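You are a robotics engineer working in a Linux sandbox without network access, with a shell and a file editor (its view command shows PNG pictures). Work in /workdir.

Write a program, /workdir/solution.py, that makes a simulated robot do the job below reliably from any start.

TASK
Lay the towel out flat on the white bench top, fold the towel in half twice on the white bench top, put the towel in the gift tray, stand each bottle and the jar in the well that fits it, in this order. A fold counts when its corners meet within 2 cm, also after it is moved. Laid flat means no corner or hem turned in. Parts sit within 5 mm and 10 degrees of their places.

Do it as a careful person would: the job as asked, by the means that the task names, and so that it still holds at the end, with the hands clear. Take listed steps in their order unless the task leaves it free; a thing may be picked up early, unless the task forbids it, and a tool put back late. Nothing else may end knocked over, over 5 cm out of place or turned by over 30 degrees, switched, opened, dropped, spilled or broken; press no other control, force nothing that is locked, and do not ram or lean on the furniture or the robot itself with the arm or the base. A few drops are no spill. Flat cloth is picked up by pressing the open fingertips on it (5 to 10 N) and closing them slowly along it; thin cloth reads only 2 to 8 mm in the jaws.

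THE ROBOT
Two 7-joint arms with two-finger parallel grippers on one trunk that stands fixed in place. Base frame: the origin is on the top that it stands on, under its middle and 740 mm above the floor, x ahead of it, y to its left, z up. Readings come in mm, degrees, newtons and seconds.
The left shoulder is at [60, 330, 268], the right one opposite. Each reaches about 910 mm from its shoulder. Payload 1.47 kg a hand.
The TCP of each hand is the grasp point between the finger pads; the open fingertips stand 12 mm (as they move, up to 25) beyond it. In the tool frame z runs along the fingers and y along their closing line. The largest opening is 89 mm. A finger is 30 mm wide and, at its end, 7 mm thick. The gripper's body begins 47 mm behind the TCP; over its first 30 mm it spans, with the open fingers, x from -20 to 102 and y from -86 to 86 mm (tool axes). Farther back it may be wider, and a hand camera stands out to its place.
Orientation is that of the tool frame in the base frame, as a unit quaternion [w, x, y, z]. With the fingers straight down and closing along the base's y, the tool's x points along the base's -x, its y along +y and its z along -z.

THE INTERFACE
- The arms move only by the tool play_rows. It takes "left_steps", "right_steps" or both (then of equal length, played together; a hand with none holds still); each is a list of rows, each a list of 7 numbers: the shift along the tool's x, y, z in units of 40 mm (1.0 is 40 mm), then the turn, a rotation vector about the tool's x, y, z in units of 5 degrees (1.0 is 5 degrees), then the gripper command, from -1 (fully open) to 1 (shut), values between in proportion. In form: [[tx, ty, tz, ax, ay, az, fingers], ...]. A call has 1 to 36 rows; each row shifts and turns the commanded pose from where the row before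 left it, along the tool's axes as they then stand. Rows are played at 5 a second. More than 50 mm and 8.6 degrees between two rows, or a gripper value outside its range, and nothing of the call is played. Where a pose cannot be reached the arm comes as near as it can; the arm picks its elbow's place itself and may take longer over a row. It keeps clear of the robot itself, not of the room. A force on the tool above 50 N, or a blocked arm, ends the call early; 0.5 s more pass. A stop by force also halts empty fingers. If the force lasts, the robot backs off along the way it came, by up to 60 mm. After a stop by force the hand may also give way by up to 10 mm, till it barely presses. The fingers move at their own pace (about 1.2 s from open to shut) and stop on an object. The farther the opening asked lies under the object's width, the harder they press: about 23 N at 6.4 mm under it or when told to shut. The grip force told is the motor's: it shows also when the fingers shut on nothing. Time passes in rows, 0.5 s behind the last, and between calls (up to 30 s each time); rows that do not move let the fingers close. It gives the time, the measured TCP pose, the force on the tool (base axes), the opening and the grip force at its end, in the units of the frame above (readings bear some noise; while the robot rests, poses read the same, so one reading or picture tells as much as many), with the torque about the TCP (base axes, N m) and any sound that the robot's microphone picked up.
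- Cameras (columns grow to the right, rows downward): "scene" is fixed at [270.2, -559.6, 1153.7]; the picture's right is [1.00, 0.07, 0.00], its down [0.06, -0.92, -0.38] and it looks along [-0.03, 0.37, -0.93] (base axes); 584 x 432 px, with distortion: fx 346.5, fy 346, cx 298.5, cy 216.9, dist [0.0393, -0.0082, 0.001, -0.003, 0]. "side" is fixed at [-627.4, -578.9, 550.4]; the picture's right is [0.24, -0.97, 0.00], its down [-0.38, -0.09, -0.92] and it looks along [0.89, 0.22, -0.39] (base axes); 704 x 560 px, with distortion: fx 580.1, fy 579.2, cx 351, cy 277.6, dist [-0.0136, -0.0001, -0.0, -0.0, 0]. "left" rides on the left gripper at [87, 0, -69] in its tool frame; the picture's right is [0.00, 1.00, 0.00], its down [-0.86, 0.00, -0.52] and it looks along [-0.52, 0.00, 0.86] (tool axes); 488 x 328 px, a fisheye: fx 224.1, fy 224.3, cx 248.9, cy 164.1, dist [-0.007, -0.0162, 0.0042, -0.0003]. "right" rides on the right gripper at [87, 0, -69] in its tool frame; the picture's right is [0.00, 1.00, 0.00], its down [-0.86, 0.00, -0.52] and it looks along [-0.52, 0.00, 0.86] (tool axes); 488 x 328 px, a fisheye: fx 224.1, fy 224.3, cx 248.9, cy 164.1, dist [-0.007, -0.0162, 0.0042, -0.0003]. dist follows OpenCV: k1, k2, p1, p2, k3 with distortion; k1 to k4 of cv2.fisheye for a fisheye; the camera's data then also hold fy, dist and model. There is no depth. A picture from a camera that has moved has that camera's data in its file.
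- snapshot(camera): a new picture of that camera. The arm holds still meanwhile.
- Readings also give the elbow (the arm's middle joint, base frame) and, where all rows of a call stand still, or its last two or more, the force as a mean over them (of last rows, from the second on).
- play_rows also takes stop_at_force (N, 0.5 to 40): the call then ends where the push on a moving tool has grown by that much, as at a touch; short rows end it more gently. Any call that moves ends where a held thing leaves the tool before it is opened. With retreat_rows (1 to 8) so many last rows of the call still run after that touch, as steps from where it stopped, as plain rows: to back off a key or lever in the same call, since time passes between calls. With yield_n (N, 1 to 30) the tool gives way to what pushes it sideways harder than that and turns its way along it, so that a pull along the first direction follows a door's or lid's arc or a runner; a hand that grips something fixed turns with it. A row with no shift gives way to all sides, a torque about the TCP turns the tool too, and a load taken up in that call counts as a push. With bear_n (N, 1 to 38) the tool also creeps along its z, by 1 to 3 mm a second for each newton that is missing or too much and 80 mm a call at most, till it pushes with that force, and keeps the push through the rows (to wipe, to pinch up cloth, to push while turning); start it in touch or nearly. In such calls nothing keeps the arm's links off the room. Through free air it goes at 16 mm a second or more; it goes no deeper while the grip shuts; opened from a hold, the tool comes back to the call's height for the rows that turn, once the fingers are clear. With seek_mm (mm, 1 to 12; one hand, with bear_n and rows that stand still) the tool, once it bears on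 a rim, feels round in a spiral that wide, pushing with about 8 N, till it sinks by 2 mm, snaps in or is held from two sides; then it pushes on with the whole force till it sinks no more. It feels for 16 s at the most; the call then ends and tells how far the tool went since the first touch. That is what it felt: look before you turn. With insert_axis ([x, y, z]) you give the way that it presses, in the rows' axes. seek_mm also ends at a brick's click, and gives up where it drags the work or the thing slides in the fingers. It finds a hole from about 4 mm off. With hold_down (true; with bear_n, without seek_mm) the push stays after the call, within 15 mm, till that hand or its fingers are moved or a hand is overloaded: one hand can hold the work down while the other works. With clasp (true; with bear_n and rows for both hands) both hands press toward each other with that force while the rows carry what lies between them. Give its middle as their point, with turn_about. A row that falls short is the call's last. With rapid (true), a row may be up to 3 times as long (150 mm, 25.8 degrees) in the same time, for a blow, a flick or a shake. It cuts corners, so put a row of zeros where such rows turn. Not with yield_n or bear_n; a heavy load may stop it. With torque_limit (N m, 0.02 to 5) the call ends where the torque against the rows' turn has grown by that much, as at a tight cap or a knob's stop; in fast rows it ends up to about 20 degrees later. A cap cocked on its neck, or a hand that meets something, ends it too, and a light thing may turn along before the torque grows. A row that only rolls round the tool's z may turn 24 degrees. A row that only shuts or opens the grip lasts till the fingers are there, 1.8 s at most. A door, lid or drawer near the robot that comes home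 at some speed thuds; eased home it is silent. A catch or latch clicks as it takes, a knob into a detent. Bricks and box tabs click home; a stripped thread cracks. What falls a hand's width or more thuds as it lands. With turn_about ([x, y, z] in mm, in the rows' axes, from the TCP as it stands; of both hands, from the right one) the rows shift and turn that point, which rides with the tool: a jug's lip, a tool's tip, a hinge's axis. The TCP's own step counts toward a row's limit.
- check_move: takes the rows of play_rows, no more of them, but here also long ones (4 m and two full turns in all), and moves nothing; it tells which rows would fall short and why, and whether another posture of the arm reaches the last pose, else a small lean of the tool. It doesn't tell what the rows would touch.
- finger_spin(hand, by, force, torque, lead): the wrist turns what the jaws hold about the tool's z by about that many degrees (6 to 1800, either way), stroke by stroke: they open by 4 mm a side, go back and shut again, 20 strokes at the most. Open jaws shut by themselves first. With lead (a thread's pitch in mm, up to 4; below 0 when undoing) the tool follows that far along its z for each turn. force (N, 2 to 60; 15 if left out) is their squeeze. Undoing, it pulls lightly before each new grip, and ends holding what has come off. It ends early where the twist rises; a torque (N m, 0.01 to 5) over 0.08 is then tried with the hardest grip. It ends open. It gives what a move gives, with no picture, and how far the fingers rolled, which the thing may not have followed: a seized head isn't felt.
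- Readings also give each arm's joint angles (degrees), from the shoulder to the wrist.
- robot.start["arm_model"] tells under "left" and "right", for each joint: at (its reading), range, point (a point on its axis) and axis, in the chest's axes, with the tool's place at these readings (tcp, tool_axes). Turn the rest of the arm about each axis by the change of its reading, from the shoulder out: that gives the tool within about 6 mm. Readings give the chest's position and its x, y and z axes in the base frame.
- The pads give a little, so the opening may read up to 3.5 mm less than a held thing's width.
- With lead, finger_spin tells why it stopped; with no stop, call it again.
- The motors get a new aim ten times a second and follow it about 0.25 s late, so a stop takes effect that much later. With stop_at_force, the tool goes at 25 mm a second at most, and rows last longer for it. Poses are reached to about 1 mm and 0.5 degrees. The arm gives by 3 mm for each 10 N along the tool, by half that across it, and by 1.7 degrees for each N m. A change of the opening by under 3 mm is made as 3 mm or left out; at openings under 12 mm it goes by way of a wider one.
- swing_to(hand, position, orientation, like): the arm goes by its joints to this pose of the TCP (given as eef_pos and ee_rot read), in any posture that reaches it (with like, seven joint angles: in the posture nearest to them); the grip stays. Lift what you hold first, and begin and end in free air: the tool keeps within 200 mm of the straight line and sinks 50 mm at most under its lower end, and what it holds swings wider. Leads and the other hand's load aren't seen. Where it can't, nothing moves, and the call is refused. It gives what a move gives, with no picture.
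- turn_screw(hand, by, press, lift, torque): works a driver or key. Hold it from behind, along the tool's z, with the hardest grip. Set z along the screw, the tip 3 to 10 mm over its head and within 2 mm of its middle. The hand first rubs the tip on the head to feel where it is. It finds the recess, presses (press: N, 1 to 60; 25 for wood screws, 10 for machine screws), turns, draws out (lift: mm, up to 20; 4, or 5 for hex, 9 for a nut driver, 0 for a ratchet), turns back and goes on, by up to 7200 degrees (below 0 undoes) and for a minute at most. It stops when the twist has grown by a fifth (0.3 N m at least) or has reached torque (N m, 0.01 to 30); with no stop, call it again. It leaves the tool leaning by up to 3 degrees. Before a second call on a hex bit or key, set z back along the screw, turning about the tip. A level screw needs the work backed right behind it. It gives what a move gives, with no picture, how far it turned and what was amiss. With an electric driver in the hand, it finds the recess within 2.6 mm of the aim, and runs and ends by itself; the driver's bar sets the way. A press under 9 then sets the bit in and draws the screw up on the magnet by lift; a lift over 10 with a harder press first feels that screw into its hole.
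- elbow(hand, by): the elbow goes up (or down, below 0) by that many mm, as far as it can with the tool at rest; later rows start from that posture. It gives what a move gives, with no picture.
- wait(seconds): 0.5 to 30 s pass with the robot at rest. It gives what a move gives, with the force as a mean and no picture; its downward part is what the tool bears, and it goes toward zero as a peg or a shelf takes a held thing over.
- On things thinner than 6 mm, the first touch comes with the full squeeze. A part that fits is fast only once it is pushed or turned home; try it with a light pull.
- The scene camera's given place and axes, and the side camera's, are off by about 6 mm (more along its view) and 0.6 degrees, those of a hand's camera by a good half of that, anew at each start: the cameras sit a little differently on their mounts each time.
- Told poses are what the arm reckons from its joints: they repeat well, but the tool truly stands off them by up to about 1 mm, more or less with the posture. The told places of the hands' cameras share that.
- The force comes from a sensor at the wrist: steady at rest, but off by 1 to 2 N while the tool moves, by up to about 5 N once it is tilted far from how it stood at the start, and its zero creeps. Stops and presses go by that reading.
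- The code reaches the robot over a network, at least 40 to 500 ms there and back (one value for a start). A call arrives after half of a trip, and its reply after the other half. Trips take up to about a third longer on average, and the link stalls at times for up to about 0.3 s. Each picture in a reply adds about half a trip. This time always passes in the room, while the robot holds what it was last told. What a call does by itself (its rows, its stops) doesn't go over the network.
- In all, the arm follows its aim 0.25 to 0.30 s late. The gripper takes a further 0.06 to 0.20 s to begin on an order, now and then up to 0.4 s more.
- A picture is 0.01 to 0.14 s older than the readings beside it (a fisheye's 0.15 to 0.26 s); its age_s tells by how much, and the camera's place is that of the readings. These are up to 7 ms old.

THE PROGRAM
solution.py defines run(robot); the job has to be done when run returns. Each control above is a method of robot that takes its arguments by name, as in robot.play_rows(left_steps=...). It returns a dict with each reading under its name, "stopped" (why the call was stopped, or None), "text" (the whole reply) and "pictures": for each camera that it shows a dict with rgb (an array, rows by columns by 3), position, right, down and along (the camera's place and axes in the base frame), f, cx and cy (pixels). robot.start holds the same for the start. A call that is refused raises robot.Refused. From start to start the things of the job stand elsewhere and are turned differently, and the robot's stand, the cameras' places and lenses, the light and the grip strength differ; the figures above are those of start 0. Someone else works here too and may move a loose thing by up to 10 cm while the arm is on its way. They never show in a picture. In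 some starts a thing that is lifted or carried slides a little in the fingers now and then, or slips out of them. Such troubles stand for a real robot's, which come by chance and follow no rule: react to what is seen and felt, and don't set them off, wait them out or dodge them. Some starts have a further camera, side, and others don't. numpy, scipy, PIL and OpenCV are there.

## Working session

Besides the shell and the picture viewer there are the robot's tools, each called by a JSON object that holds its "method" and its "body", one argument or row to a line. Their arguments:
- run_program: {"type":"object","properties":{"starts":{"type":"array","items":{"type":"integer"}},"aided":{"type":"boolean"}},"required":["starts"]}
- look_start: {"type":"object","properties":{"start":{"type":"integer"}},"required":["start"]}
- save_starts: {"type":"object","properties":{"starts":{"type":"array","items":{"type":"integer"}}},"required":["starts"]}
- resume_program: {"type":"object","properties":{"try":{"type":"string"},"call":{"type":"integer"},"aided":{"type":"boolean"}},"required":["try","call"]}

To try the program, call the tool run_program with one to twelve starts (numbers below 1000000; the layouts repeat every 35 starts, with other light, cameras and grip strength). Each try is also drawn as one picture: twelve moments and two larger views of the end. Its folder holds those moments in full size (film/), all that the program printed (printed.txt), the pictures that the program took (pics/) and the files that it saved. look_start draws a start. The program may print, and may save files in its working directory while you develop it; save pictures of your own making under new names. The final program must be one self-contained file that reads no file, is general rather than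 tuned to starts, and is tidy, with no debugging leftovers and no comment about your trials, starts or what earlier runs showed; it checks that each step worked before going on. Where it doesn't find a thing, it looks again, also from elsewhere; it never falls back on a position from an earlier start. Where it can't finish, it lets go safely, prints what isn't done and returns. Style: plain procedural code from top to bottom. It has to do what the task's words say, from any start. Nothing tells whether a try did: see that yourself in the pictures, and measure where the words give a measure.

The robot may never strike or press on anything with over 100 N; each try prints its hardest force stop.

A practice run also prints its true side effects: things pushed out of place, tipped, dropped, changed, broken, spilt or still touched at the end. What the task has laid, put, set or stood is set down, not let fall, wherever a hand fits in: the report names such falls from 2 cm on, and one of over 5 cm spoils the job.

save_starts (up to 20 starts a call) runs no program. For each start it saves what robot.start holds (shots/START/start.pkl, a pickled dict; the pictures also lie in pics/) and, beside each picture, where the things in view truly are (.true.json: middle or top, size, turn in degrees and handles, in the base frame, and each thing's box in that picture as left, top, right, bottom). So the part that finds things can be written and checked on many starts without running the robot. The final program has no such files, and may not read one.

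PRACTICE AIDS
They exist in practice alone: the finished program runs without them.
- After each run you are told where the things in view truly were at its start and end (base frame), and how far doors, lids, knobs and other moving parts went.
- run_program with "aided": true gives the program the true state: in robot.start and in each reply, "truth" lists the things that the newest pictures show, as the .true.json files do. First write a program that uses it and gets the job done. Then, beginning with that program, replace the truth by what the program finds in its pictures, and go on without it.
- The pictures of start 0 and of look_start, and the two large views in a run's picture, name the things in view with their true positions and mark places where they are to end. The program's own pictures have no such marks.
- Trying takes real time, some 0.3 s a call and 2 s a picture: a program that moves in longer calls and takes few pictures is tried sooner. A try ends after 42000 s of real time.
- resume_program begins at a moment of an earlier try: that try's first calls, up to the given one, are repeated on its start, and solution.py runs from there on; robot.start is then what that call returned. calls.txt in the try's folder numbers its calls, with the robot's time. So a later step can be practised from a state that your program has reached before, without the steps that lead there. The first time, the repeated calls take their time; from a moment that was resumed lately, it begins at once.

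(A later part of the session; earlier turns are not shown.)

```bash
cd /workdir && cat src/p2_vision.py src/p3_towel_vision.py src/p4_things.py
```

```text
# ---------------------------------------------------------------- pictures

def camera_axes(pic):
    return np.column_stack([pic["right"], pic["down"], pic["along"]])


def remounted(pic, offset):
    """A picture whose camera is shifted and turned by an offset, given along and about its own axes."""
    axes = camera_axes(pic)
    right, down, along = (axes @ Rotation.from_rotvec(offset[3:], degrees=True).as_matrix()).T
    return {**pic, "position": pic["position"] + axes @ offset[:3], "right": right, "down": down, "along": along}


def picture(camera):
    pic = known["robot"].snapshot(camera=camera)["pictures"][camera]
    return remounted(pic, known["mount"].get(camera, np.zeros(6)))


def project(pic, points):
    d = np.asarray(points, float) - pic["position"]
    x, y, z, k = d @ pic["right"], d @ pic["down"], d @ pic["along"], pic["dist"]
    if pic["model"] == "fisheye":
        r = np.hypot(x, y) + 1e-9
        theta = np.arctan2(r, z)
        t2 = np.minimum(theta, 1.5) ** 2
        scale = theta * (1 + t2 * (k[0] + t2 * (k[1] + t2 * (k[2] + t2 * k[3])))) / r
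        u, v = x * scale, y * scale
    else:
        x, y = (np.clip(c / np.maximum(z, 1e-3), -1.4, 1.4) for c in (x, y))
        r2 = x * x + y * y
        scale = 1 + r2 * (k[0] + r2 * (k[1] + r2 * k[4]))
        u = x * scale + 2 * k[2] * x * y + k[3] * (r2 + 2 * x * x)
        v = y * scale + k[2] * (r2 + 2 * y * y) + 2 * k[3] * x * y
    return np.stack([u * pic["f"] + pic["cx"], v * pic["fy"] + pic["cy"]], -1)


def sample(pic, image, points, z):
    """The values that an image of this camera shows at points (rows by columns by 2) of a level plane."""
    uv = project(pic, np.concatenate([points, np.full(points.shape[:-1] + (1,), z)], -1)).astype(np.float32)
    return cv2.remap(image, uv[..., 0], uv[..., 1], cv2.INTER_LINEAR)


def grid(centre, half, mm):
    ticks = np.arange(-half, half + mm / 2, mm)
    return np.stack(np.meshgrid(centre[0] + ticks, centre[1] + ticks), -1)


def unhidden(pic):
    """1 where a picture shows the room, 0 on a fisheye's dark rim and on the hand's own open fingers."""
    v, u = np.indices(pic["rgb"].shape[:2])
    seen = (u > 1) & (v > 1) & (u < u.max() - 1) & (v < v.max() - 1)
    if pic["model"] == "fisheye":
        x, y = (u - pic["cx"]) / pic["f"], (v - pic["cy"]) / pic["f"]
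        seen &= (np.hypot(x, y) < 1.0) & ((y < 0.09) | ((abs(x) < 0.25) & (y < 0.48)))
    return seen.astype(np.float32)


def balanced(pic):
    """The picture's colours, scaled so that the white bench reads 1."""
    rgb = pic["rgb"].astype(np.float32)
    pixels = rgb[unhidden(pic) > 0][::5]
    pale = pixels[np.ptp(pixels, axis=1) < 0.25 * pixels.max(1)]
    light = pale.sum(1)
    return rgb / np.median(pale[light >= np.percentile(light, 50)], axis=0)


def view_pose(hand, point, height, yaw):
    """The pose that holds the camera over a point, with that point in the middle of the picture's free part."""
    p = pose(point, height, unwound(hand, point, yaw), 15)
    p[:3] -= tool_axes(p[3:]) @ CAMERA_ON_TOOL
    return p


def look_down(point, height, yaws, hands=HANDS):
    """Take a picture from above a point, with the hand and the yaw that get there best. Returns hand and picture."""
    options = []
    for hand, yaw, back in itertools.product(hands, yaws, (0, 50, 100, 150)):
        over = point + back * unit(np.array([380.0, 0.0]) - point)
        goal = view_pose(hand, over, height, yaw)
        margin = way_margin({hand: [goal]})
        now = pose_of(hand)
        effort = np.linalg.norm(goal[:2] - now[:2]) / 5 + abs(goal[3] - now[3])
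        options.append((20 * min(margin, 10) - 4 * back - effort, hand, goal))
    _, hand, goal = max(options, key=lambda option: option[0])
    travel({hand: goal}, {hand: WIDEST})
    pic = picture(hand)
    for arm in HANDS:
        unwind(arm)
    return hand, pic


# ---------------------------------------------------------------- seeing the towel

def resampled(contour):
    """A closed contour with one point a millimetre, running counter-clockwise."""
    if cv2.contourArea(contour.astype(np.float32), True) < 0:
        contour = contour[::-1]
    closed = np.vstack([contour, contour[:1]])
    run = np.concatenate([[0], np.cumsum(np.linalg.norm(np.diff(closed, axis=0), axis=1))])
    at = np.arange(0, run[-1], 1.0)
    return np.column_stack([np.interp(at, run, closed[:, 0]), np.interp(at, run, closed[:, 1])])


def towel_in(pic, centre, half=380, z=3.0, mm=1.0):
    """The towel's outline on a level plane, or None where the picture does not show it."""
    points = grid(centre, half, mm)
    top = sample(pic, balanced(pic), points, z)
    seen = sample(pic, unhidden(pic), points, z) > 0.99
    red, green, blue = np.moveaxis(cv2.GaussianBlur(top, (0, 0), 1.0), -1, 0)
    pink = (red + blue) / 2 - green
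    sure = (pink > 0.2 * (red + green + blue + 0.2) / 3) & (red > blue) & (blue > 0.9 * green) & seen
    count, labels, stats, _ = cv2.connectedComponentsWithStats(sure.astype(np.uint8))
    if count < 2 or stats[1:, cv2.CC_STAT_AREA].max() * mm * mm < 3000:
        return None
    sure = (labels == 1 + stats[1:, cv2.CC_STAT_AREA].argmax()).astype(np.uint8)
    inner = cv2.erode(sure, np.ones((7, 7), np.uint8)).astype(np.float32)
    weight = cv2.GaussianBlur(inner, (0, 0), 6)
    level = cv2.GaussianBlur(pink * inner, (0, 0), 6) / np.maximum(weight, 1e-4)
    mask = ((pink > level / 2) & (weight > 0.003) & seen | (inner > 0)).astype(np.uint8)
    contour = max(cv2.findContours(mask, cv2.RETR_EXTERNAL, cv2.CHAIN_APPROX_NONE)[0], key=cv2.contourArea)[:, 0]
    open_view = cv2.erode(seen.astype(np.uint8), np.ones((7, 7), np.uint8), borderValue=0)
    outline = resampled(points[0, 0] + mm * contour.astype(float))
    return {"outline": outline, "area": cv2.contourArea(outline.astype(np.float32)), "picture": pic,
            "centre": points[mask > 0].mean(0), "whole": open_view[contour[:, 1], contour[:, 0]].all()}


def fitted_line(points):
    middle = points.mean(0)
    way = np.linalg.svd(points - middle, full_matrices=False)[2][0]
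    return middle, way * np.sign(way @ (points[-1] - points[0]))


def crossing(line_a, line_b):
    (p, u), (q, v) = line_a, line_b
    return p + u * np.linalg.lstsq(np.column_stack([u, -v]), q - p, rcond=None)[0][0]


def straight_run(outline, start, sense):
    """How far the outline runs straight on from a corner, and its direction there."""
    length = 20
    for longer in range(30, min(len(outline) // 2, 520), 10):
        points = outline[(start + sense * np.arange(5, longer)) % len(outline)]
        middle, way = fitted_line(points)
        if abs((points - middle) @ [-way[1], way[0]]).max() > 1.5 + 0.015 * longer:
            break
        length = longer
    return length, fitted_line(outline[(start + sense * np.arange(5, min(length, 50))) % len(outline)]), \
        outline[(start + sense * length) % len(outline)]


def shadow_beside(pic, grey, tip, way, outward, length):
    """How much darker the bench is just outside an edge than farther off: a crease throws a shadow, a hem hardly."""
    along = tip + np.arange(8, min(length, 50), 3)[:, None] * way
    profile = np.median(sample(pic, grey, along[:, None] + np.arange(5, 24, 2)[:, None] * outward, 0.0), axis=0)
    return max(0.0, 1 - profile[:2].mean() / max(profile[3:].max(), 1e-3))


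def corners_of(towel):
    """The outline's pointed places, each with how much it looks like one of the towel's own corners (0 to 1)."""
    outline, pic = towel["outline"], towel["picture"]
    grey = balanced(pic)[..., 1].copy()
    ahead, behind = np.roll(outline, -16, 0) - outline, outline - np.roll(outline, 16, 0)
    bend = wrap(np.degrees(np.arctan2(ahead[:, 1], ahead[:, 0]) - np.arctan2(behind[:, 1], behind[:, 0])))
    peaks = (bend > 35) & (bend >= np.max([np.roll(bend, k) for k in range(-14, 15)], axis=0))
    corners = []
    for i in np.nonzero(peaks)[0]:
        runs = [straight_run(outline, i, sense) for sense in (1, -1)]
        ways = [line[1] for _, line, _ in runs]
        angle = wrap(heading(ways[1]) - heading(ways[0]))
        if not 0 < angle < 150:
            continue
        tip = crossing(runs[0][1], runs[1][1])
        blunt = np.linalg.norm(outline - tip, axis=1).min()
        if blunt > 7:
            tip = outline[i]
        shadow = max(shadow_beside(pic, grey, tip, way, direction(heading(way) - 90 * sense), run[0])
                     for way, run, sense in zip(ways, runs, (1, -1)))
        shortest = min(run[0] for run in runs)
        flaws = np.array([(angle - 90) / 22, max(shadow - 0.1, 0) / 0.08, max(blunt - 3, 0) / 4])
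        likeness = np.exp(-flaws @ flaws) * min(1.0, 0.4 + shortest / 80)
        corners.append({"tip": tip, "inward": heading(ways[0] + ways[1]), "angle": angle, "shadow": shadow,
                        "likeness": likeness, "edges": [(run[0], unit(run[2] - tip)) for run in runs]})
    return corners


def long_axis(outline):
    (_, _), (width, height), angle = cv2.minAreaRect(outline.astype(np.float32))
    return angle if width > height else angle + 90


def search_towel():
    """A rough outline of the towel, from the fixed camera or else from the hands'."""
    middle = known["bench"][:2]
    towel = towel_in(picture("scene"), middle, 760, mm=2.0)
    if towel is None:
        travel({})
        towel = towel_in(picture("scene"), middle, 760, mm=2.0)
    for y in (0, 300, -300):
        if towel is None:
            towel = towel_in(look_down(np.array([350.0, y]), 520, (0,))[1], middle, 760, mm=2.0)
    if towel is None:
        raise Trouble("the towel is not to be seen")
    return towel


def look_at_towel(centre=None, axis=90.0, height=490):
    """The towel's whole outline, seen from right above it."""
    towel = None
    for _ in range(4):
        if centre is None:
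            rough = search_towel()
            centre, axis = rough["centre"], long_axis(rough["outline"])
        hand, pic = look_down(centre, height, (axis + 90, axis - 90))
        towel = towel_in(pic, centre)
        if towel is not None and towel["whole"]:
            break
        centre, axis = (None, axis) if towel is None else (towel["centre"], long_axis(towel["outline"]))
        height += 25
    if towel is None:
        raise Trouble("the towel is not to be seen")
    return {**towel, "hand": hand}


# ---------------------------------------------------------------- seeing the tray and the containers

def tint(pic, colour):
    """For each pixel, how much it has of a colour: 0 for none, about 1 for the full colour."""
    red, green, blue = np.moveaxis(balanced(pic), -1, 0)
    amount = {"wood": 6 * np.minimum(red - green, green - blue),
              "teal": 4.5 * (np.minimum(green, blue) - red),
              "purple": 6 * np.minimum(blue - red, 3 * (red - green)),
              "cream": 12 * np.minimum(red - blue, green - 0.85 * red),
              "olive or teal": 4 * (2 * green - red - blue) / (green + 0.1),
              "black or purple": np.maximum(2 - 5 * red, 5 * (blue - np.maximum(red, green)))}[colour]
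    return np.maximum(amount, 0) * unhidden(pic)


def contrast(plane, mm, shape, frame, band):
    """For each point of a plane, how much higher the values are just inside a shape round it than just outside."""
    offsets = grid([0, 0], mm * np.ceil((np.hypot(*shape[:2]) / 2 + np.hypot(*frame[:2]) + band) / mm), mm)
    beyond = [abs(c) - side / 2 + shape[2] for c, side in zip(to_frame(frame, offsets), shape)]
    distance = np.hypot(*np.maximum(beyond, 0)) + np.minimum(np.maximum(*beyond), 0) - shape[2]
    inside, outside = (abs(distance - sense * band / 2) < band / 2 for sense in (-1, 1))
    return cv2.filter2D(plane, -1, inside / inside.sum() - outside / outside.sum())


def spot(plane, points, shape, angles, band):
    """Where a shape stands out most among the values at a grid of points: its contrast and its frame."""
    mm = points[0, 1, 0] - points[0, 0, 0]
    responses = np.array([contrast(plane, mm, shape, [0, 0, angle], band) for angle in angles])
    turn, *peak = np.unravel_index(responses.argmax(), responses.shape)
    return responses.max(), np.array([*points[tuple(peak)], angles[turn]])


def fit_rim(pic, image, shape, frame, top, foot, reaches):
    """Fit a shape to the rim where an image falls off outward. Returns its frame, the share that fits and its growth.

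    The rim is seen at the height top, except where the shape's side faces the camera: there it is seen at foot.
    """
    ways = direction(np.arange(2.5, 360, 5)).T
    rim = resampled(np.sign(ways) * (np.array(shape[:2]) / 2 - shape[2]) + shape[2] * ways)
    slope = np.roll(rim, -1, 0) - np.roll(rim, 1, 0)
    outward = np.degrees(np.arctan2(-slope[:, 0], slope[:, 1]))
    frame, growth = np.array(frame, float), 0.0
    for reach in reaches:
        normals, spokes = direction(outward + frame[2]).T, to_base([0, 0, frame[2]], *rim.T)
        points = frame[:2] + spokes + growth * normals
        z = np.where(((pic["position"][:2] - points) * normals).sum(1) > 0, foot, top)[:, None, None]
        ticks = np.arange(-reach - 2, reach + 2.1, 0.25)
        lines = points[:, None] + ticks[:, None] * normals[:, None]
        fall = -np.gradient(cv2.GaussianBlur(sample(pic, image, lines, z), (0, 0), 3, sigmaY=1), axis=1)[:, 8:-8]
        offsets = ticks[8:-8][fall.argmax(1)]
        usable = (fall.max(1) > 0.006) & (sample(pic, unhidden(pic), lines, z).min(1) > 0.99)
        lever = np.radians(spokes[:, 0] * normals[:, 1] - spokes[:, 1] * normals[:, 0])
        effect = np.column_stack([normals, lever, np.ones(len(rim))])
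        weights = usable * 1.0
        for width in (4, 2, 1, 0.7, 0.7):
            change = np.linalg.solve((effect.T * weights) @ effect + 0.02 * np.eye(4), (effect.T * weights) @ offsets)
            weights = usable / (1 + ((offsets - effect @ change) / width) ** 2) ** 2
        frame, growth = frame + change[:3], growth + change[3]
    return frame, (weights > 0.1).mean(), growth


def tray_in(pic, near, half):
    """The tray's frame, pointing away from the robot, as a picture shows it, or None."""
    wood, points = tint(pic, "wood"), grid(near, half, 5)
    plane = sample(pic, np.minimum(2 * wood, 1), points, TRAY_HEIGHT)
    clarity, frame = spot(plane, points, TRAY_SHAPE, range(-90, 90, 3), 20)
    if clarity < 0.4:
        return None
    if pic["model"] != "fisheye":
        return frame
    frame, share, growth = fit_rim(pic, wood, TRAY_SHAPE, frame, TRAY_HEIGHT, 0, (10, 3))
    return frame if share > 0.4 and abs(growth) < 6 else None


def follow_tray(pic):
    """Note a small shift of the tray that a picture shows; after a greater one, measure the tray anew."""
    frame, share, _ = fit_rim(pic, tint(pic, "wood"), TRAY_SHAPE, known["tray"], TRAY_HEIGHT, 0, (10, 3))
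    if share > 0.3 and (abs(frame - known["tray"]) < [5, 5, 1.5]).all():
        known["tray"] = frame
    else:
        look_at_tray()


def well_in(pic, name):
    """The frame of the well that fits a container, as a picture shows it, or None."""
    dark = -2 * balanced(pic)[..., 0]
    points = grid(to_base(known["tray"], WELLS_ALONG, 0), 105, 0.75)
    shape = np.add(CONTAINERS[name]["body"], [WELL_PLAY, WELL_PLAY, WELL_PLAY / 2])
    frame = spot(sample(pic, dark, points, TRAY_HEIGHT), points, shape, [known["tray"][2] + 90], 2.0)[1]
    frame, share, growth = fit_rim(pic, dark, shape, frame, TRAY_HEIGHT, TRAY_HEIGHT, (2.5, 1.5))
    return np.array([*frame[:2], known["tray"][2] + 90]) if share > 0.7 and abs(growth) < 1.8 else None


def cap_colour(pic, name, points, z):
    """How much a picture has of a container's cap's colour at points of a level plane over the bench (0 to 1)."""
    along, across = to_frame(known["bench"], points)
    over_bench = (abs(along) < BENCH_SIZE[0] / 2 + 30) & (abs(across) < BENCH_SIZE[1] / 2 + 30)
    return sample(pic, np.minimum(2 * tint(pic, CONTAINERS[name]["colour"]), 1), points, z) * over_bench


def cap_in(pic, name, near, half, floor=0.0, rough=False):
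    """The frame of a container that stands at the height floor, as a picture shows its cap, or None."""
    kind, points = CONTAINERS[name], grid(near, half, 2)
    top, foot = floor + kind["height"], floor + kind["height"] - kind["skirt"]
    angles = [0] if is_round(name) else range(0, 180, 15)
    clarity, frame = spot(cap_colour(pic, name, points, (top + foot) / 2), points, kind["cap"], angles, 10)
    if clarity < 0.4 or rough:
        return frame if clarity >= 0.4 else None
    frame, share, growth = fit_rim(pic, tint(pic, kind["colour"]), kind["cap"], frame, top, foot, (6, 3, 2))
    _, green, blue = sample(pic, balanced(pic), grid(frame, 7, 1), top).mean((0, 1))
    pale_label = kind["colour"] == "purple" and green > 0.7 * blue
    return frame if share > 0.6 and abs(growth) < 2.5 and not pale_label else None


def lying_in(pic, name, near, half, floor=0.0):
    """The frame, pointing to the cap, and the width of a container that a picture shows on its side, or (None, 0)."""
    kind = CONTAINERS[name]
    mm, least = (2.0, 0.38) if half < 250 else (4.0, 0.28)
    points, z = grid(near, half, mm), floor + kind["body"][1] / 2
    caps, bodies = cap_colour(pic, name, points, z), sample(pic, np.minimum(tint(pic, kind["shade"]), 1), points, z)
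    length, best = kind["height"] - kind["skirt"], (least, None, 0)
    for side, angle in itertools.product((0,) if is_round(name) else (0, 1), range(0, 360, 10)):
        cap = contrast(caps, mm, (kind["skirt"], kind["cap"][side], 1), [*length / 2 * direction(angle), angle], 6)
        body = contrast(bodies, mm, (length, kind["body"][side], 1), [*-kind["skirt"] / 2 * direction(angle), angle], 6)
        response = np.sqrt(np.maximum(cap, 0) * np.maximum(body, 0))
        if response.max() > best[0]:
            best = response.max(), np.array([*points.reshape(-1, 2)[response.argmax()], angle]), kind["body"][side]
    return best[1:]


def tilted_jar_in(pic, cap):
    """The frame, pointing to the cap, of a jar under the camera whose body shows beside its cap's top, or None."""
    points, z = grid(cap, 45, 1), TRAY_FLOOR + CONTAINERS["jar"]["height"]
    body = median_filter(sample(pic, tint(pic, "cream"), points, z), 7) > 0.6
    if body.sum() < 250 or cap_colour(pic, "jar", grid(cap, 14, 2), z).mean() < 0.6:
        return None
    return np.array([*(0.6 * cap[:2] + 0.4 * points[body].mean(0)), heading(cap[:2] - points[body].mean(0))])


def is_round(name):
    return CONTAINERS[name]["body"][0] == CONTAINERS[name]["body"][1]


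def look_at_tray():
    """Measure the tray from above, after finding it again if it is not where it was."""
    for _ in range(4):
        pic = look_down(to_base(known["tray"], 20, 0), 340, known["tray"][2] + np.array([90, -90]), ["right"])[1]
        frame = tray_in(pic, known["tray"][:2], 330)
        if frame is not None:
            known["tray"] = frame
            return pic
        travel({})
        known["tray"] = search_tray()
    raise Trouble("the tray is not to be seen")


def search_tray():
    """The tray's rough frame, from the fixed camera or else from the right hand's."""
    frame = tray_in(picture("scene"), (400, -300), 700)
    for turn in (0, 40, -40):
        if frame is None:
            point = SHOULDER["right"][:2] + 300 * direction(turn)
            travel({"right": view_pose("right", point, 480, turn)}, height=300)
            frame = tray_in(picture("right"), point, 500)
        if frame is None:
            frame = tray_in(picture("scene"), (400, -300), 700)
    if frame is None:
        raise Trouble("the tray is not to be seen")
    return frame


def calibrate_right_camera():
    """Find how the right camera sits on its mount: the offset with which all views put the wells at the same places.

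    Returns these places.
    """
    def places(offset):
        found = []
        for pic, wells in views:
            true = remounted(pic, offset)
            rays = (wells - pic["position"]) @ camera_axes(pic) @ camera_axes(true).T
            found.append(true["position"] + rays * (TRAY_HEIGHT - true["position"][2]) / rays[:, 2:])
        return np.array(found)

    def disagreement(offset):
        spread = places(offset) - places(offset).mean(0)
        return np.concatenate([spread.ravel() / 0.3, offset / ([3.5] * 3 + [0.4] * 3)])

    for _ in range(3):
        views = []
        for along, height, turn in ((0, 380, 90), (-140, 235, 90), (0, 235, 90),
                                    (0, 235, 0), (0, 235, -90), (-140, 235, -90)):
            point = to_base(known["tray"], WELLS_ALONG + along, 0)
            pic = look_down(point, height, [known["tray"][2] + turn], ["right"])[1]
            wells = [well_in(pic, name) for name in CONTAINERS]
            if all(well is not None for well in wells):
                views.append((pic, np.array([[*well[:2], TRAY_HEIGHT] for well in wells])))
        fit = least_squares(disagreement, np.zeros(6)) if len(views) > 3 else None
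        if fit and abs(fit.fun).max() < 6:
            known["mount"]["right"] = fit.x
            return places(fit.x).mean(0)
        look_at_tray()
    raise Trouble("the wells are not to be seen")


def note_bench():
    known["bench"] = np.array([*to_base(known["tray"], *BENCH_FROM_TRAY), known["tray"][2]])
    known["places"].clear()


def survey():
    """Find the tray, its wells and the bench on which it stands square."""
    known["tray"] = search_tray()
    note_bench()
    look_at_tray()
    wells = calibrate_right_camera()
    look_at_tray()
    note_bench()
    known["wells"] = {name: to_frame(known["tray"], well) for name, well in zip(CONTAINERS, wells)}
    return True
```

```bash
cd /workdir && cat src/p6_fold.py src/p7_packet.py src/p9_run.py
```

```text
# ---------------------------------------------------------------- the first fold
# The towel is lifted by its long middle line and laid down as a strip, open side toward the robot. The strip's right
# end comes to lean against the tray's rim, where it can be taken by its faces for the second fold.

CREASE_INSET = 20.0     # how far inside the cloth's edge a hand takes the crease
TILT = 35.0
SKEW = 8.0              # the turn of the jaws at the pinch, which keeps the far right corner from arching
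OVERHANG = 19.0         # how far beyond the rim's inner face the strip's end is held when it is let go


def measure_towel(towel):
    """A towel's outline, corrected by a view from the opposite side, which cancels the camera's offset on its mount."""
    yaws = [pose_of(towel["hand"])[3] + 180 + turn for turn in (0, 20, -20)]
    pic = look_down(towel["centre"], towel["picture"]["position"][2], yaws, [towel["hand"]])[1]
    other = towel_in(pic, towel["centre"])
    if other is None or np.linalg.norm(other["centre"] - towel["centre"]) > 25:
        return None
    return towel["outline"] + ((other["centre"] - towel["centre"]) / 2 if other["whole"] else 0)


def middle_line(outline):
    """The frame and the length of the line that joins the middles of the towel's short edges."""
    axis, ends = long_axis(outline), []
    for end in (1, -1):
        corners = [outline[(outline @ (end * direction(axis) + direction(axis + side))).argmax()] for side in (90, -90)]
        ends.append(outline[np.linalg.norm(outline - np.mean(corners, axis=0), axis=1).argmin()])
    return np.array([*np.mean(ends, axis=0), heading(ends[0] - ends[1]) - 90]), np.linalg.norm(ends[0] - ends[1])


def on_crease(frame, along, z, hold, tilt=0.0):
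    """Poses of both hands on a line across a frame: wrists splayed apart, fingers tilted toward the far side."""
    poses = side_by_side(frame, along - 25 * np.sin(np.radians(tilt)), hold["span"], z, hold["yaws"])
    for hand in HANDS:
        sense = np.sin(np.radians(hold["yaws"][hand]))
        poses[hand][4:] = -hold["splay"] * SIDE[hand] * sense, -tilt * sense
        poses[hand][:2] += SIDE[hand] * 25 * np.sin(np.radians(hold["splay"])) * direction(frame[2] + 90)
    return poses


def drawn_back(p, distance, upward=0.0):
    """A pose moved back along its fingers, and along its closing line toward the upper finger."""
    axes = tool_axes(p[3:])
    return np.array([*(p[:3] - distance * axes[:, 2] + upward * np.sign(axes[2, 1]) * axes[:, 1]), *p[3:]])


def crease_holds(frame, span):
    """The ways in which two hands can take the ends of the line across a frame's middle."""
    for flip, splay, *cameras in itertools.product((0, 180), (0, 8, 16, -8, -16), (90, -90), (-90, 90)):
        turned = np.array([*frame[:2], wrap(frame[2] + flip)])
        if abs(turned[2]) < 115:
            yaws = {hand: unwound(hand, to_base(turned, 0, SIDE[hand] * span / 2), turned[2] + yaw) - turned[2]
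                    for hand, yaw in zip(HANDS, cameras)}
            yield {"frame": turned, "span": span, "splay": splay, "yaws": yaws}


def folding_way(hold, target):
    """Lift the crease until both halves hang, carry it to the target, lay the halves down together and draw back.

    The hems first sweep the bench almost level, which turns them all the same way. The hands' tilt takes up the
    length by which the upper half would otherwise overhang the lower. The right hand stays higher by the rim.
    """
    half = TOWEL_SHORT / 2
    steps = ((half + 50, half + 54, 10), (half + 50, half + 34, 24), (half - 30, half - 14, 24), (25, 48, 24),
             (0, TOUCH_Z + 7, 24))
    down = []
    for back, z, higher in steps:
        down.append(on_crease(target, half / 2 - back - 20, z, hold, -TILT))
        down[-1]["right"][2] += higher
    clear = {hand: drawn_back(p, 50, 10) for hand, p in down[-1].items()}
    return joined([on_crease(hold["frame"], 0, half + 65, hold), *down, clear, on_crease(target, half / 2, 160, hold)])


def plan_first_fold(outline):
    """The hold and the way that fold a flat towel onto the rim, or None if the hands cannot do it from there."""
    frame, length = middle_line(outline)
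    tray, plans = known["tray"], []
    for hold in crease_holds(frame, length - 2 * CREASE_INSET):
        taking = way_margin(joined([on_crease(hold["frame"], 0, TOUCH_Z, hold)]))
        for along in range(-60, 61, 15) if taking > 0 else ():
            target = np.array([*to_base(tray, along, RIM_INSIDE - OVERHANG + length / 2), tray[2]])
            way = folding_way(hold, target)
            margin = min(taking, way_margin(way))
            plans.append((min(margin, 20) - abs(hold["splay"]) / 3 - abs(along + 30) / 15, margin, hold, way))
    best = max(plans, key=lambda plan: plan[0], default=None)
    return best[2:] if best and best[1] > 0 else None


def open_over_lower_finger(hands, gap):
    """Open tilted hands so that the lower finger stays where it is."""
    wider = {hand: np.array([0.3, 0.6, 1, 1, 1]) * (gap - gap_of(hand)) for hand in hands}
    play({hand: np.array([drawn_back(pose_of(hand), 0, more / 2) for more in wider[hand]]) for hand in hands},
         {hand: gap_of(hand) + wider[hand] for hand in hands})


def look_from_right(point, height, z):
    """The towel's outline at the height z, seen by the right hand from above a point, as (along, across) the tray."""
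    pic = look_down(point, height, [known["tray"][2]], ["right"])[1]
    if to_frame(known["tray"], point)[1] < 150:
        follow_tray(pic)
    towel = towel_in(pic, point, 450, z)
    return np.empty((0, 2)) if towel is None else np.column_stack(to_frame(known["tray"], towel["outline"]))


def strip_is_even(outline):
    """Whether an outline, in the tray's frame, is that of a towel whose long edges lie on each other."""
    if not len(outline) or abs(np.ptp(outline[:, 1]) - TOWEL_LONG) > 35:
        return False
    stations = outline[:, 1].max() - np.arange(20, 300, 20)
    widths = [np.ptp(outline[abs(outline[:, 1] - station) < 3, 0]) for station in stations]
    return TOWEL_SHORT / 2 - 12 < min(widths) and max(widths) < TOWEL_SHORT / 2 + 11


def fold_first(hold, way):
    """Fold the flat towel into a strip. Returns how far along the tray it lies, or None if it came out wrong."""
    grips = on_crease(hold["frame"], 0, TOUCH_Z + 6, hold)
    if not pinch({hand: grip + [0, 0, 0, SKEW, 0, 0] for hand, grip in grips.items()}, 50):
        return put_down(HANDS)
    go({hand: way[hand][:2] + way[hand][2:3] * 4 for hand in HANDS}, step=28)
    go({hand: way[hand][3:6] for hand in HANDS}, step=48)
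    open_over_lower_finger(HANDS, 24)
    go({hand: way[hand][6:] for hand in HANDS}, step=25)
    middle = (way["left"][-1][:2] + way["right"][-1][:2]) / 2 - TOWEL_SHORT / 4 * direction(known["tray"][2])
    outline = look_from_right(middle, 400, 6.0)
    return outline[:, 0].mean() if strip_is_even(outline) else None
# ---------------------------------------------------------------- the second fold

LEAD = (-2.0, 8.0)      # how far the upper half is laid beyond the lower, as the bend and the tray's rim draw it back
END_HELD = (67.0, -17.0)    # where the fingertips hold the strip's end, from its open corner
GATHER_GAP = 80.0
TIPS_BEYOND = 15.5      # how far the fingertips stand beyond the TCP at that opening


def in_tray(along, across, turn):
    return np.array([*to_base(known["tray"], along, across), known["tray"][2] + turn])


def jaws_at(along, across, z, tilt=0.0):
    """The right hand's pose with its shut fingertips at a point in the tray's frame, tilted to point to the right."""
    tray, lean = known["tray"], np.radians(tilt)
    return pose(to_base(tray, along, across + 25 * np.sin(lean)), z + 25 * np.cos(lean), tray[2], 0, -tilt)


def press_and_slide(frames, z):
    """Rest the open right fingertips lightly on the cloth, at the height z, and slide it through these frames."""
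    way = [pose(frame, z + TIPS_BEYOND, frame[2]) for frame in frames]
    way = [p + [0, 0, 0, unwound("right", way[-1], way[-1][3]) - way[-1][3], 0, 0] for p in way]
    travel({"right": at_height(way[0], 130)}, {"right": GATHER_GAP}, 130)
    go({"right": [at_height(way[0], way[0][2] + 25)]})
    go({"right": way[:1] + way + way[-1:] * 2 + [at_height(way[-1], way[-1][2] + 20)]}, step=8)
    go({"right": [at_height(way[-1], 150)]})


def end_on_rim(along):
    """Slide the strip until its end stands up against the rim. Returns how far along the tray it lies, or None."""
    for _ in range(5):
        outline = look_from_right(to_base(known["tray"], along + 30, RIM_INSIDE - 10), 320, TRAY_HEIGHT + 10)
        sides = outline[abs(outline[:, 1] - RIM_INSIDE - 40) < 10, 0]
        if not len(sides) or np.ptp(sides) < 100:
            return None
        along = (sides.min() + sides.max()) / 2 + 1.5
        overhang = RIM_INSIDE - np.median(outline[(abs(outline[:, 0] - along) < 20) & (outline[:, 1] < 200), 1])
        if overhang < 13:
            return along if overhang > -12 else None
        press_and_slide([in_tray(along, 300 + shift, 90) for shift in (0, overhang - 11)], 9)
    return None


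def take_end(along):
    """Close the fingers on the strip's upright end, just above the rim. True if both layers are held."""
    grip = jaws_at(along, TRAY_SIDE + 1, TRAY_HEIGHT + 3)
    travel({"right": at_height(grip, 130)}, {"right": 64}, 130)
    go({"right": [grip]}, step=20)
    play({"right": np.tile(grip, (16, 1))}, {"right": np.concatenate([np.linspace(64, 0, 11), np.zeros(5)])})
    if gap_of("right") > 3.8:
        return True
    let_go(["right"])
    return False


def landing_way(along, across, tilt):
    """The way down that lays the strip's held end at a point in the tray's frame, and the way out from under it."""
    down = [jaws_at(along, across - back, z, tilt + more) for back, z, more in
            ((190, 205, 30), (100, 125, 20), (45, 70, 10), (15, 38, 0), (0, 24, 0))]
    out = [drawn_back(down[-1], 20, -2), drawn_back(down[-1], 45, -2)]
    return down, out + [jaws_at(along, across, 130)]


def plan_landing(along, far_end):
    """How near to the tray the strip's far end has to be drawn for the hand to reach it, and the hand's tilt there."""
    options = [(across, tilt) for across in np.arange(far_end, 345, -15) for tilt in (40, 30, 20)]
    return max(options, key=lambda option: 20 * min(way_margin({"right": sum(landing_way(along, *option), [])}), 12)
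               + option[0] + 6 * option[1])


def fold_second(along):
    """Turn the strip's right end over onto its left end. Returns the packet's rough middle, or None if that failed."""
    for _ in range(3):
        along = end_on_rim(along)
        if along is None:
            return None
        if take_end(along):
            break
    else:
        return None
    far_end, tilt = plan_landing(along, RIM_INSIDE + TOWEL_LONG - 30)
    lift = [jaws_at(along, RIM_INSIDE + 15, 70), jaws_at(along, min(RIM_INSIDE + 50, far_end - 300), 125)]
    go({"right": lift + [jaws_at(along, far_end - back, 205) for back in (315, 264, 230, 230)]}, step=25)
    towel = towel_in(picture("right"), to_base(known["tray"], along, far_end - 60), 200, 6.0)
    if towel is None or not holding(["right"]):
        return put_down(["right"])
    outline = np.column_stack(to_frame(known["tray"], towel["outline"]))
    outline = outline[outline[:, 1] > outline[:, 1].max() - 40]
    tip = outline[(outline @ [-1, 1]).argmax()] + END_HELD + LEAD
    down, out = landing_way(*tip, tilt)
    go({"right": down[:2]}, step=25)
    go({"right": down[2:]}, step=15)
    open_over_lower_finger(["right"], 20)
    go({"right": out[:2]}, step=12)
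    go({"right": out[2:]}, step=30)
    return to_base(known["tray"], tip[0], tip[1] - TOWEL_LONG / 4)


# ---------------------------------------------------------------- putting the towel in the tray
# The layers of a packet shift if it hangs. So it is drawn low over the rim by its closed corner, with all its free
# edges trailing, and is then turned in the bay. A packet's frame points to its hems; its open side is on the left.

GATHER_INSET = 44.0     # how far from both creases the packet is gathered
BULGE = 2.0             # how far the creases' bulge moves the middle of a packet's outline from the cloth's own middle
PACKET_TOP = 22.0       # the height to which the fingertips press the packet in the tray


def look_at_packet(point, toward, z, slack=13):
    """The frame of the twice folded towel near a point, or None if its outline is not a packet's, within a slack.

    The frame points to the end that lies in the direction toward.
    """
    for _ in range(3):
        pic = look_down(point, 330, [toward + turn for turn in (90, -90)], ["right"])[1]
        towel = towel_in(pic, point, 330, z)
        if towel is None or towel["whole"] and np.linalg.norm(towel["centre"] - point) < 40:
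            break
        point = towel["centre"]
    if towel is None:
        return None
    if to_frame(known["tray"], point)[1] < TRAY_SIDE:
        follow_tray(pic)
    middle, sides, _ = cv2.minAreaRect(towel["outline"].astype(np.float32))
    centre = (middle + towel["centre"]) / 2
    misfit = abs(np.sort(sides) - [TOWEL_SHORT / 2 + 5, TOWEL_LONG / 2]).max()
    neat = misfit < slack and towel["area"] > 0.7 * np.prod(sides)
    return np.array([*centre, toward + wrap(2 * (long_axis(towel["outline"]) - toward)) / 2]) if neat else None


def gather(grip):
    """Press the open fingertips on several layers of cloth and close them slowly. True if all layers are held."""
    travel({"right": at_height(grip, 130)}, {"right": GATHER_GAP}, 130)
    go({"right": [at_height(grip, 60)]})
    move({"right": [grip]}, step=10)
    openings = np.concatenate([np.full(4, GATHER_GAP), np.linspace(GATHER_GAP, 0, 14), np.zeros(2)])
    play({"right": np.tile(pose_of("right"), (len(openings), 1))}, {"right": openings}, bear_n=7)
    return gap_of("right") > 11


def smooth_out():
    """Spread the fingers again, pressing lightly, which flattens what they gathered, and lift them."""
    wide = GATHER_GAP - 4
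    openings = np.concatenate([np.zeros(3), np.linspace(gap_of("right"), wide, 12), np.full(2, wide)])
    play({"right": np.tile(pose_of("right"), (len(openings), 1))}, {"right": openings}, bear_n=5)
    go({"right": [at_height(pose_of("right"), 150)]}, step=20)


def draw_into_tray(packet):
    """Draw the packet over the rim until it lies aslant in the bay. True if it was held to the end."""
    point = to_base(packet, GATHER_INSET - TOWEL_LONG / 4, GATHER_INSET - TOWEL_SHORT / 4 - 2)
    if not gather(pose(point, 36, unwound("right", point, packet[2] - 135))):
        smooth_out()
        return False
    held, goal = pose_of("right"), to_base(known["tray"], -48, -30)
    run, turn = np.linalg.norm(goal - held[:2]), unwound("right", goal, heading(goal - held[:2]) + 20) - held[3]
    steps = (run - 27, 35, 0.15), (run - 67, 50, 0.4), (92, 50, 0.85), (17, 30, 1), (0, 10, 1)
    go({"right": [pose(goal + left * unit(held[:2] - goal), held[2] + lift, held[3] + part * turn)
                  for left, lift, part in steps]}, step=15)
    kept = gap_of("right") > 8
    smooth_out()
    return kept


def centre_in_bay(allowances):
    """Slide the packet toward the bay's middle, once for each allowance that it exceeds. Returns its frame, or None."""
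    for allowed in (*allowances, np.inf):
        packet = look_at_packet(in_tray(BAY_ALONG, 0, 0)[:2], known["tray"][2], PACKET_TOP, 18)
        goal = in_tray(BAY_ALONG - BULGE, -BULGE, 0)
        if packet is None or max(np.linalg.norm(packet[:2] - goal[:2]), abs(packet[2] - goal[2]) / 2.5) < allowed:
            return packet
        press_and_slide([packet, goal], PACKET_TOP)


def turn_in_tray():
    """Turn the packet until its hems face the wells and slide it to the bay's middle. Returns its frame, or None."""
    packet = look_at_packet(in_tray(BAY_ALONG, 35, 0)[:2], known["tray"][2] + 55, PACKET_TOP + 8, 30)
    if packet is None:
        return None
    press_and_slide([packet - [0, 0, 90], in_tray(BAY_ALONG - BULGE, -BULGE, -93)], PACKET_TOP)
    return centre_in_bay((1.5, 1.5, 2, 2.5, 3))


def towel_still_in_place():
    return centre_in_bay((4, 2, 3)) is not None


def stagger_in(pic, packet, z):
    """How far apart a packet's corners are: those that stand out in its outline and the top one, found by its hems."""
    towel, top = towel_in(pic, to_base(packet, TOWEL_LONG / 4, TOWEL_SHORT / 4), 110, z), []
    if towel is None:
        return np.inf
    outline, light = np.column_stack(to_frame(packet, towel["outline"])), np.log(balanced(pic).sum(-1) + 0.1)
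    tips, depths = [outline[(outline @ direction(angle)).argmax()] for angle in (45, 20, 70)], np.arange(0, 45, 0.5)
    for k, inward in enumerate(-np.eye(2)):
        hem = outline[(abs(tips[0][1 - k] - outline[:, 1 - k] - 35) < 17) & (abs(tips[0][k] - outline[:, k]) < 25)]
        if len(hem) < 10:
            return np.inf
        lines = hem[:, None] + depths[:, None] * inward
        profile = sample(pic, light, to_base(packet, lines[..., 0], lines[..., 1]), z).mean(0)
        step = gaussian_filter1d(np.gradient(profile) - median_filter(np.gradient(profile), 25), 2)
        top.append(hem[:, k].mean() - depths[(step > 0.01) & (step == maximum_filter1d(step, 9))].max(initial=0))
    return pdist([top, *tips]).max()


def corners_meet(packet, z):
    """Whether a packet's layers end together at its open corner, seen from close above it."""
    corner = to_base(packet, TOWEL_LONG / 4, TOWEL_SHORT / 4)
    return stagger_in(look_down(corner, 210, [packet[2] + turn for turn in (135, -45)], ["right"])[1], packet, z) < 17


def pack_towel():
    """Lay the towel flat, fold it twice and put it in the tray. True if every step came out right."""
    along = fold_first(*lay_flat())
    point = None if along is None else fold_second(along)
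    for _ in range(3):
        packet = None if point is None else look_at_packet(point, known["tray"][2] + 90, 15.0)
        if packet is None or not corners_meet(packet, 22.0):
            return False
        if draw_into_tray(packet):
            packet = turn_in_tray()
            return packet is not None and corners_meet(packet, 27.0)
    return False
# ---------------------------------------------------------------- the job

def clear_hands():
    """Set down whatever the hands still hold, and park them. Returns what went wrong, or None."""
    try:
        for hand in HANDS:
            if gap_of(hand) > known["gap"][hand] + 1.2:
                move({hand: [at_height(pose_of(hand), TOUCH_Z + 8)]}, step=10, stop_at_force=4)
                set_fingers({hand: min(gap_of(hand) + 30, WIDEST)}, 4)
        make_room(30)
        move({hand: [raised(hand, pose_of(hand), SAFE_Z)] for hand in HANDS}, step=25)
        travel({})
    except (Trouble, known["robot"].Refused) as trouble:
        return str(trouble)
    return None


def see_through(step, tries):
    """Repeat a step until it has worked, clearing the hands after any trouble. Returns what went wrong, or None."""
    for _ in range(tries):
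        try:
            if step():
                return None
            problem = "it did not come out right"
        except (Trouble, ValueError, known["robot"].Refused) as trouble:
            problem = str(trouble)
            clear_hands()
    return problem


def run(robot):
    known.clear()
    known.update(robot=robot, reading=robot.start, arms=robot.start["arm_model"], gap=dict.fromkeys(HANDS, WIDEST),
                 places={}, mount={}, missed=[], containers={})
    steps = [("finding the tray", survey, 2), ("folding the towel into the tray", pack_towel, 6),
             ("standing the bottles and the jar in their wells", stand_containers, 3),
             ("keeping the towel folded and in its place", towel_still_in_place, 2)]
    for k, (_, step, tries) in enumerate(steps):
        problem = see_through(step, tries)
        if problem:
            print(f"Not done: {'; '.join(later[0] for later in steps[k:])} ({problem}).")
            break
    problem = clear_hands()
    if problem:
        print(f"The hands could not be parked ({problem}).")
```

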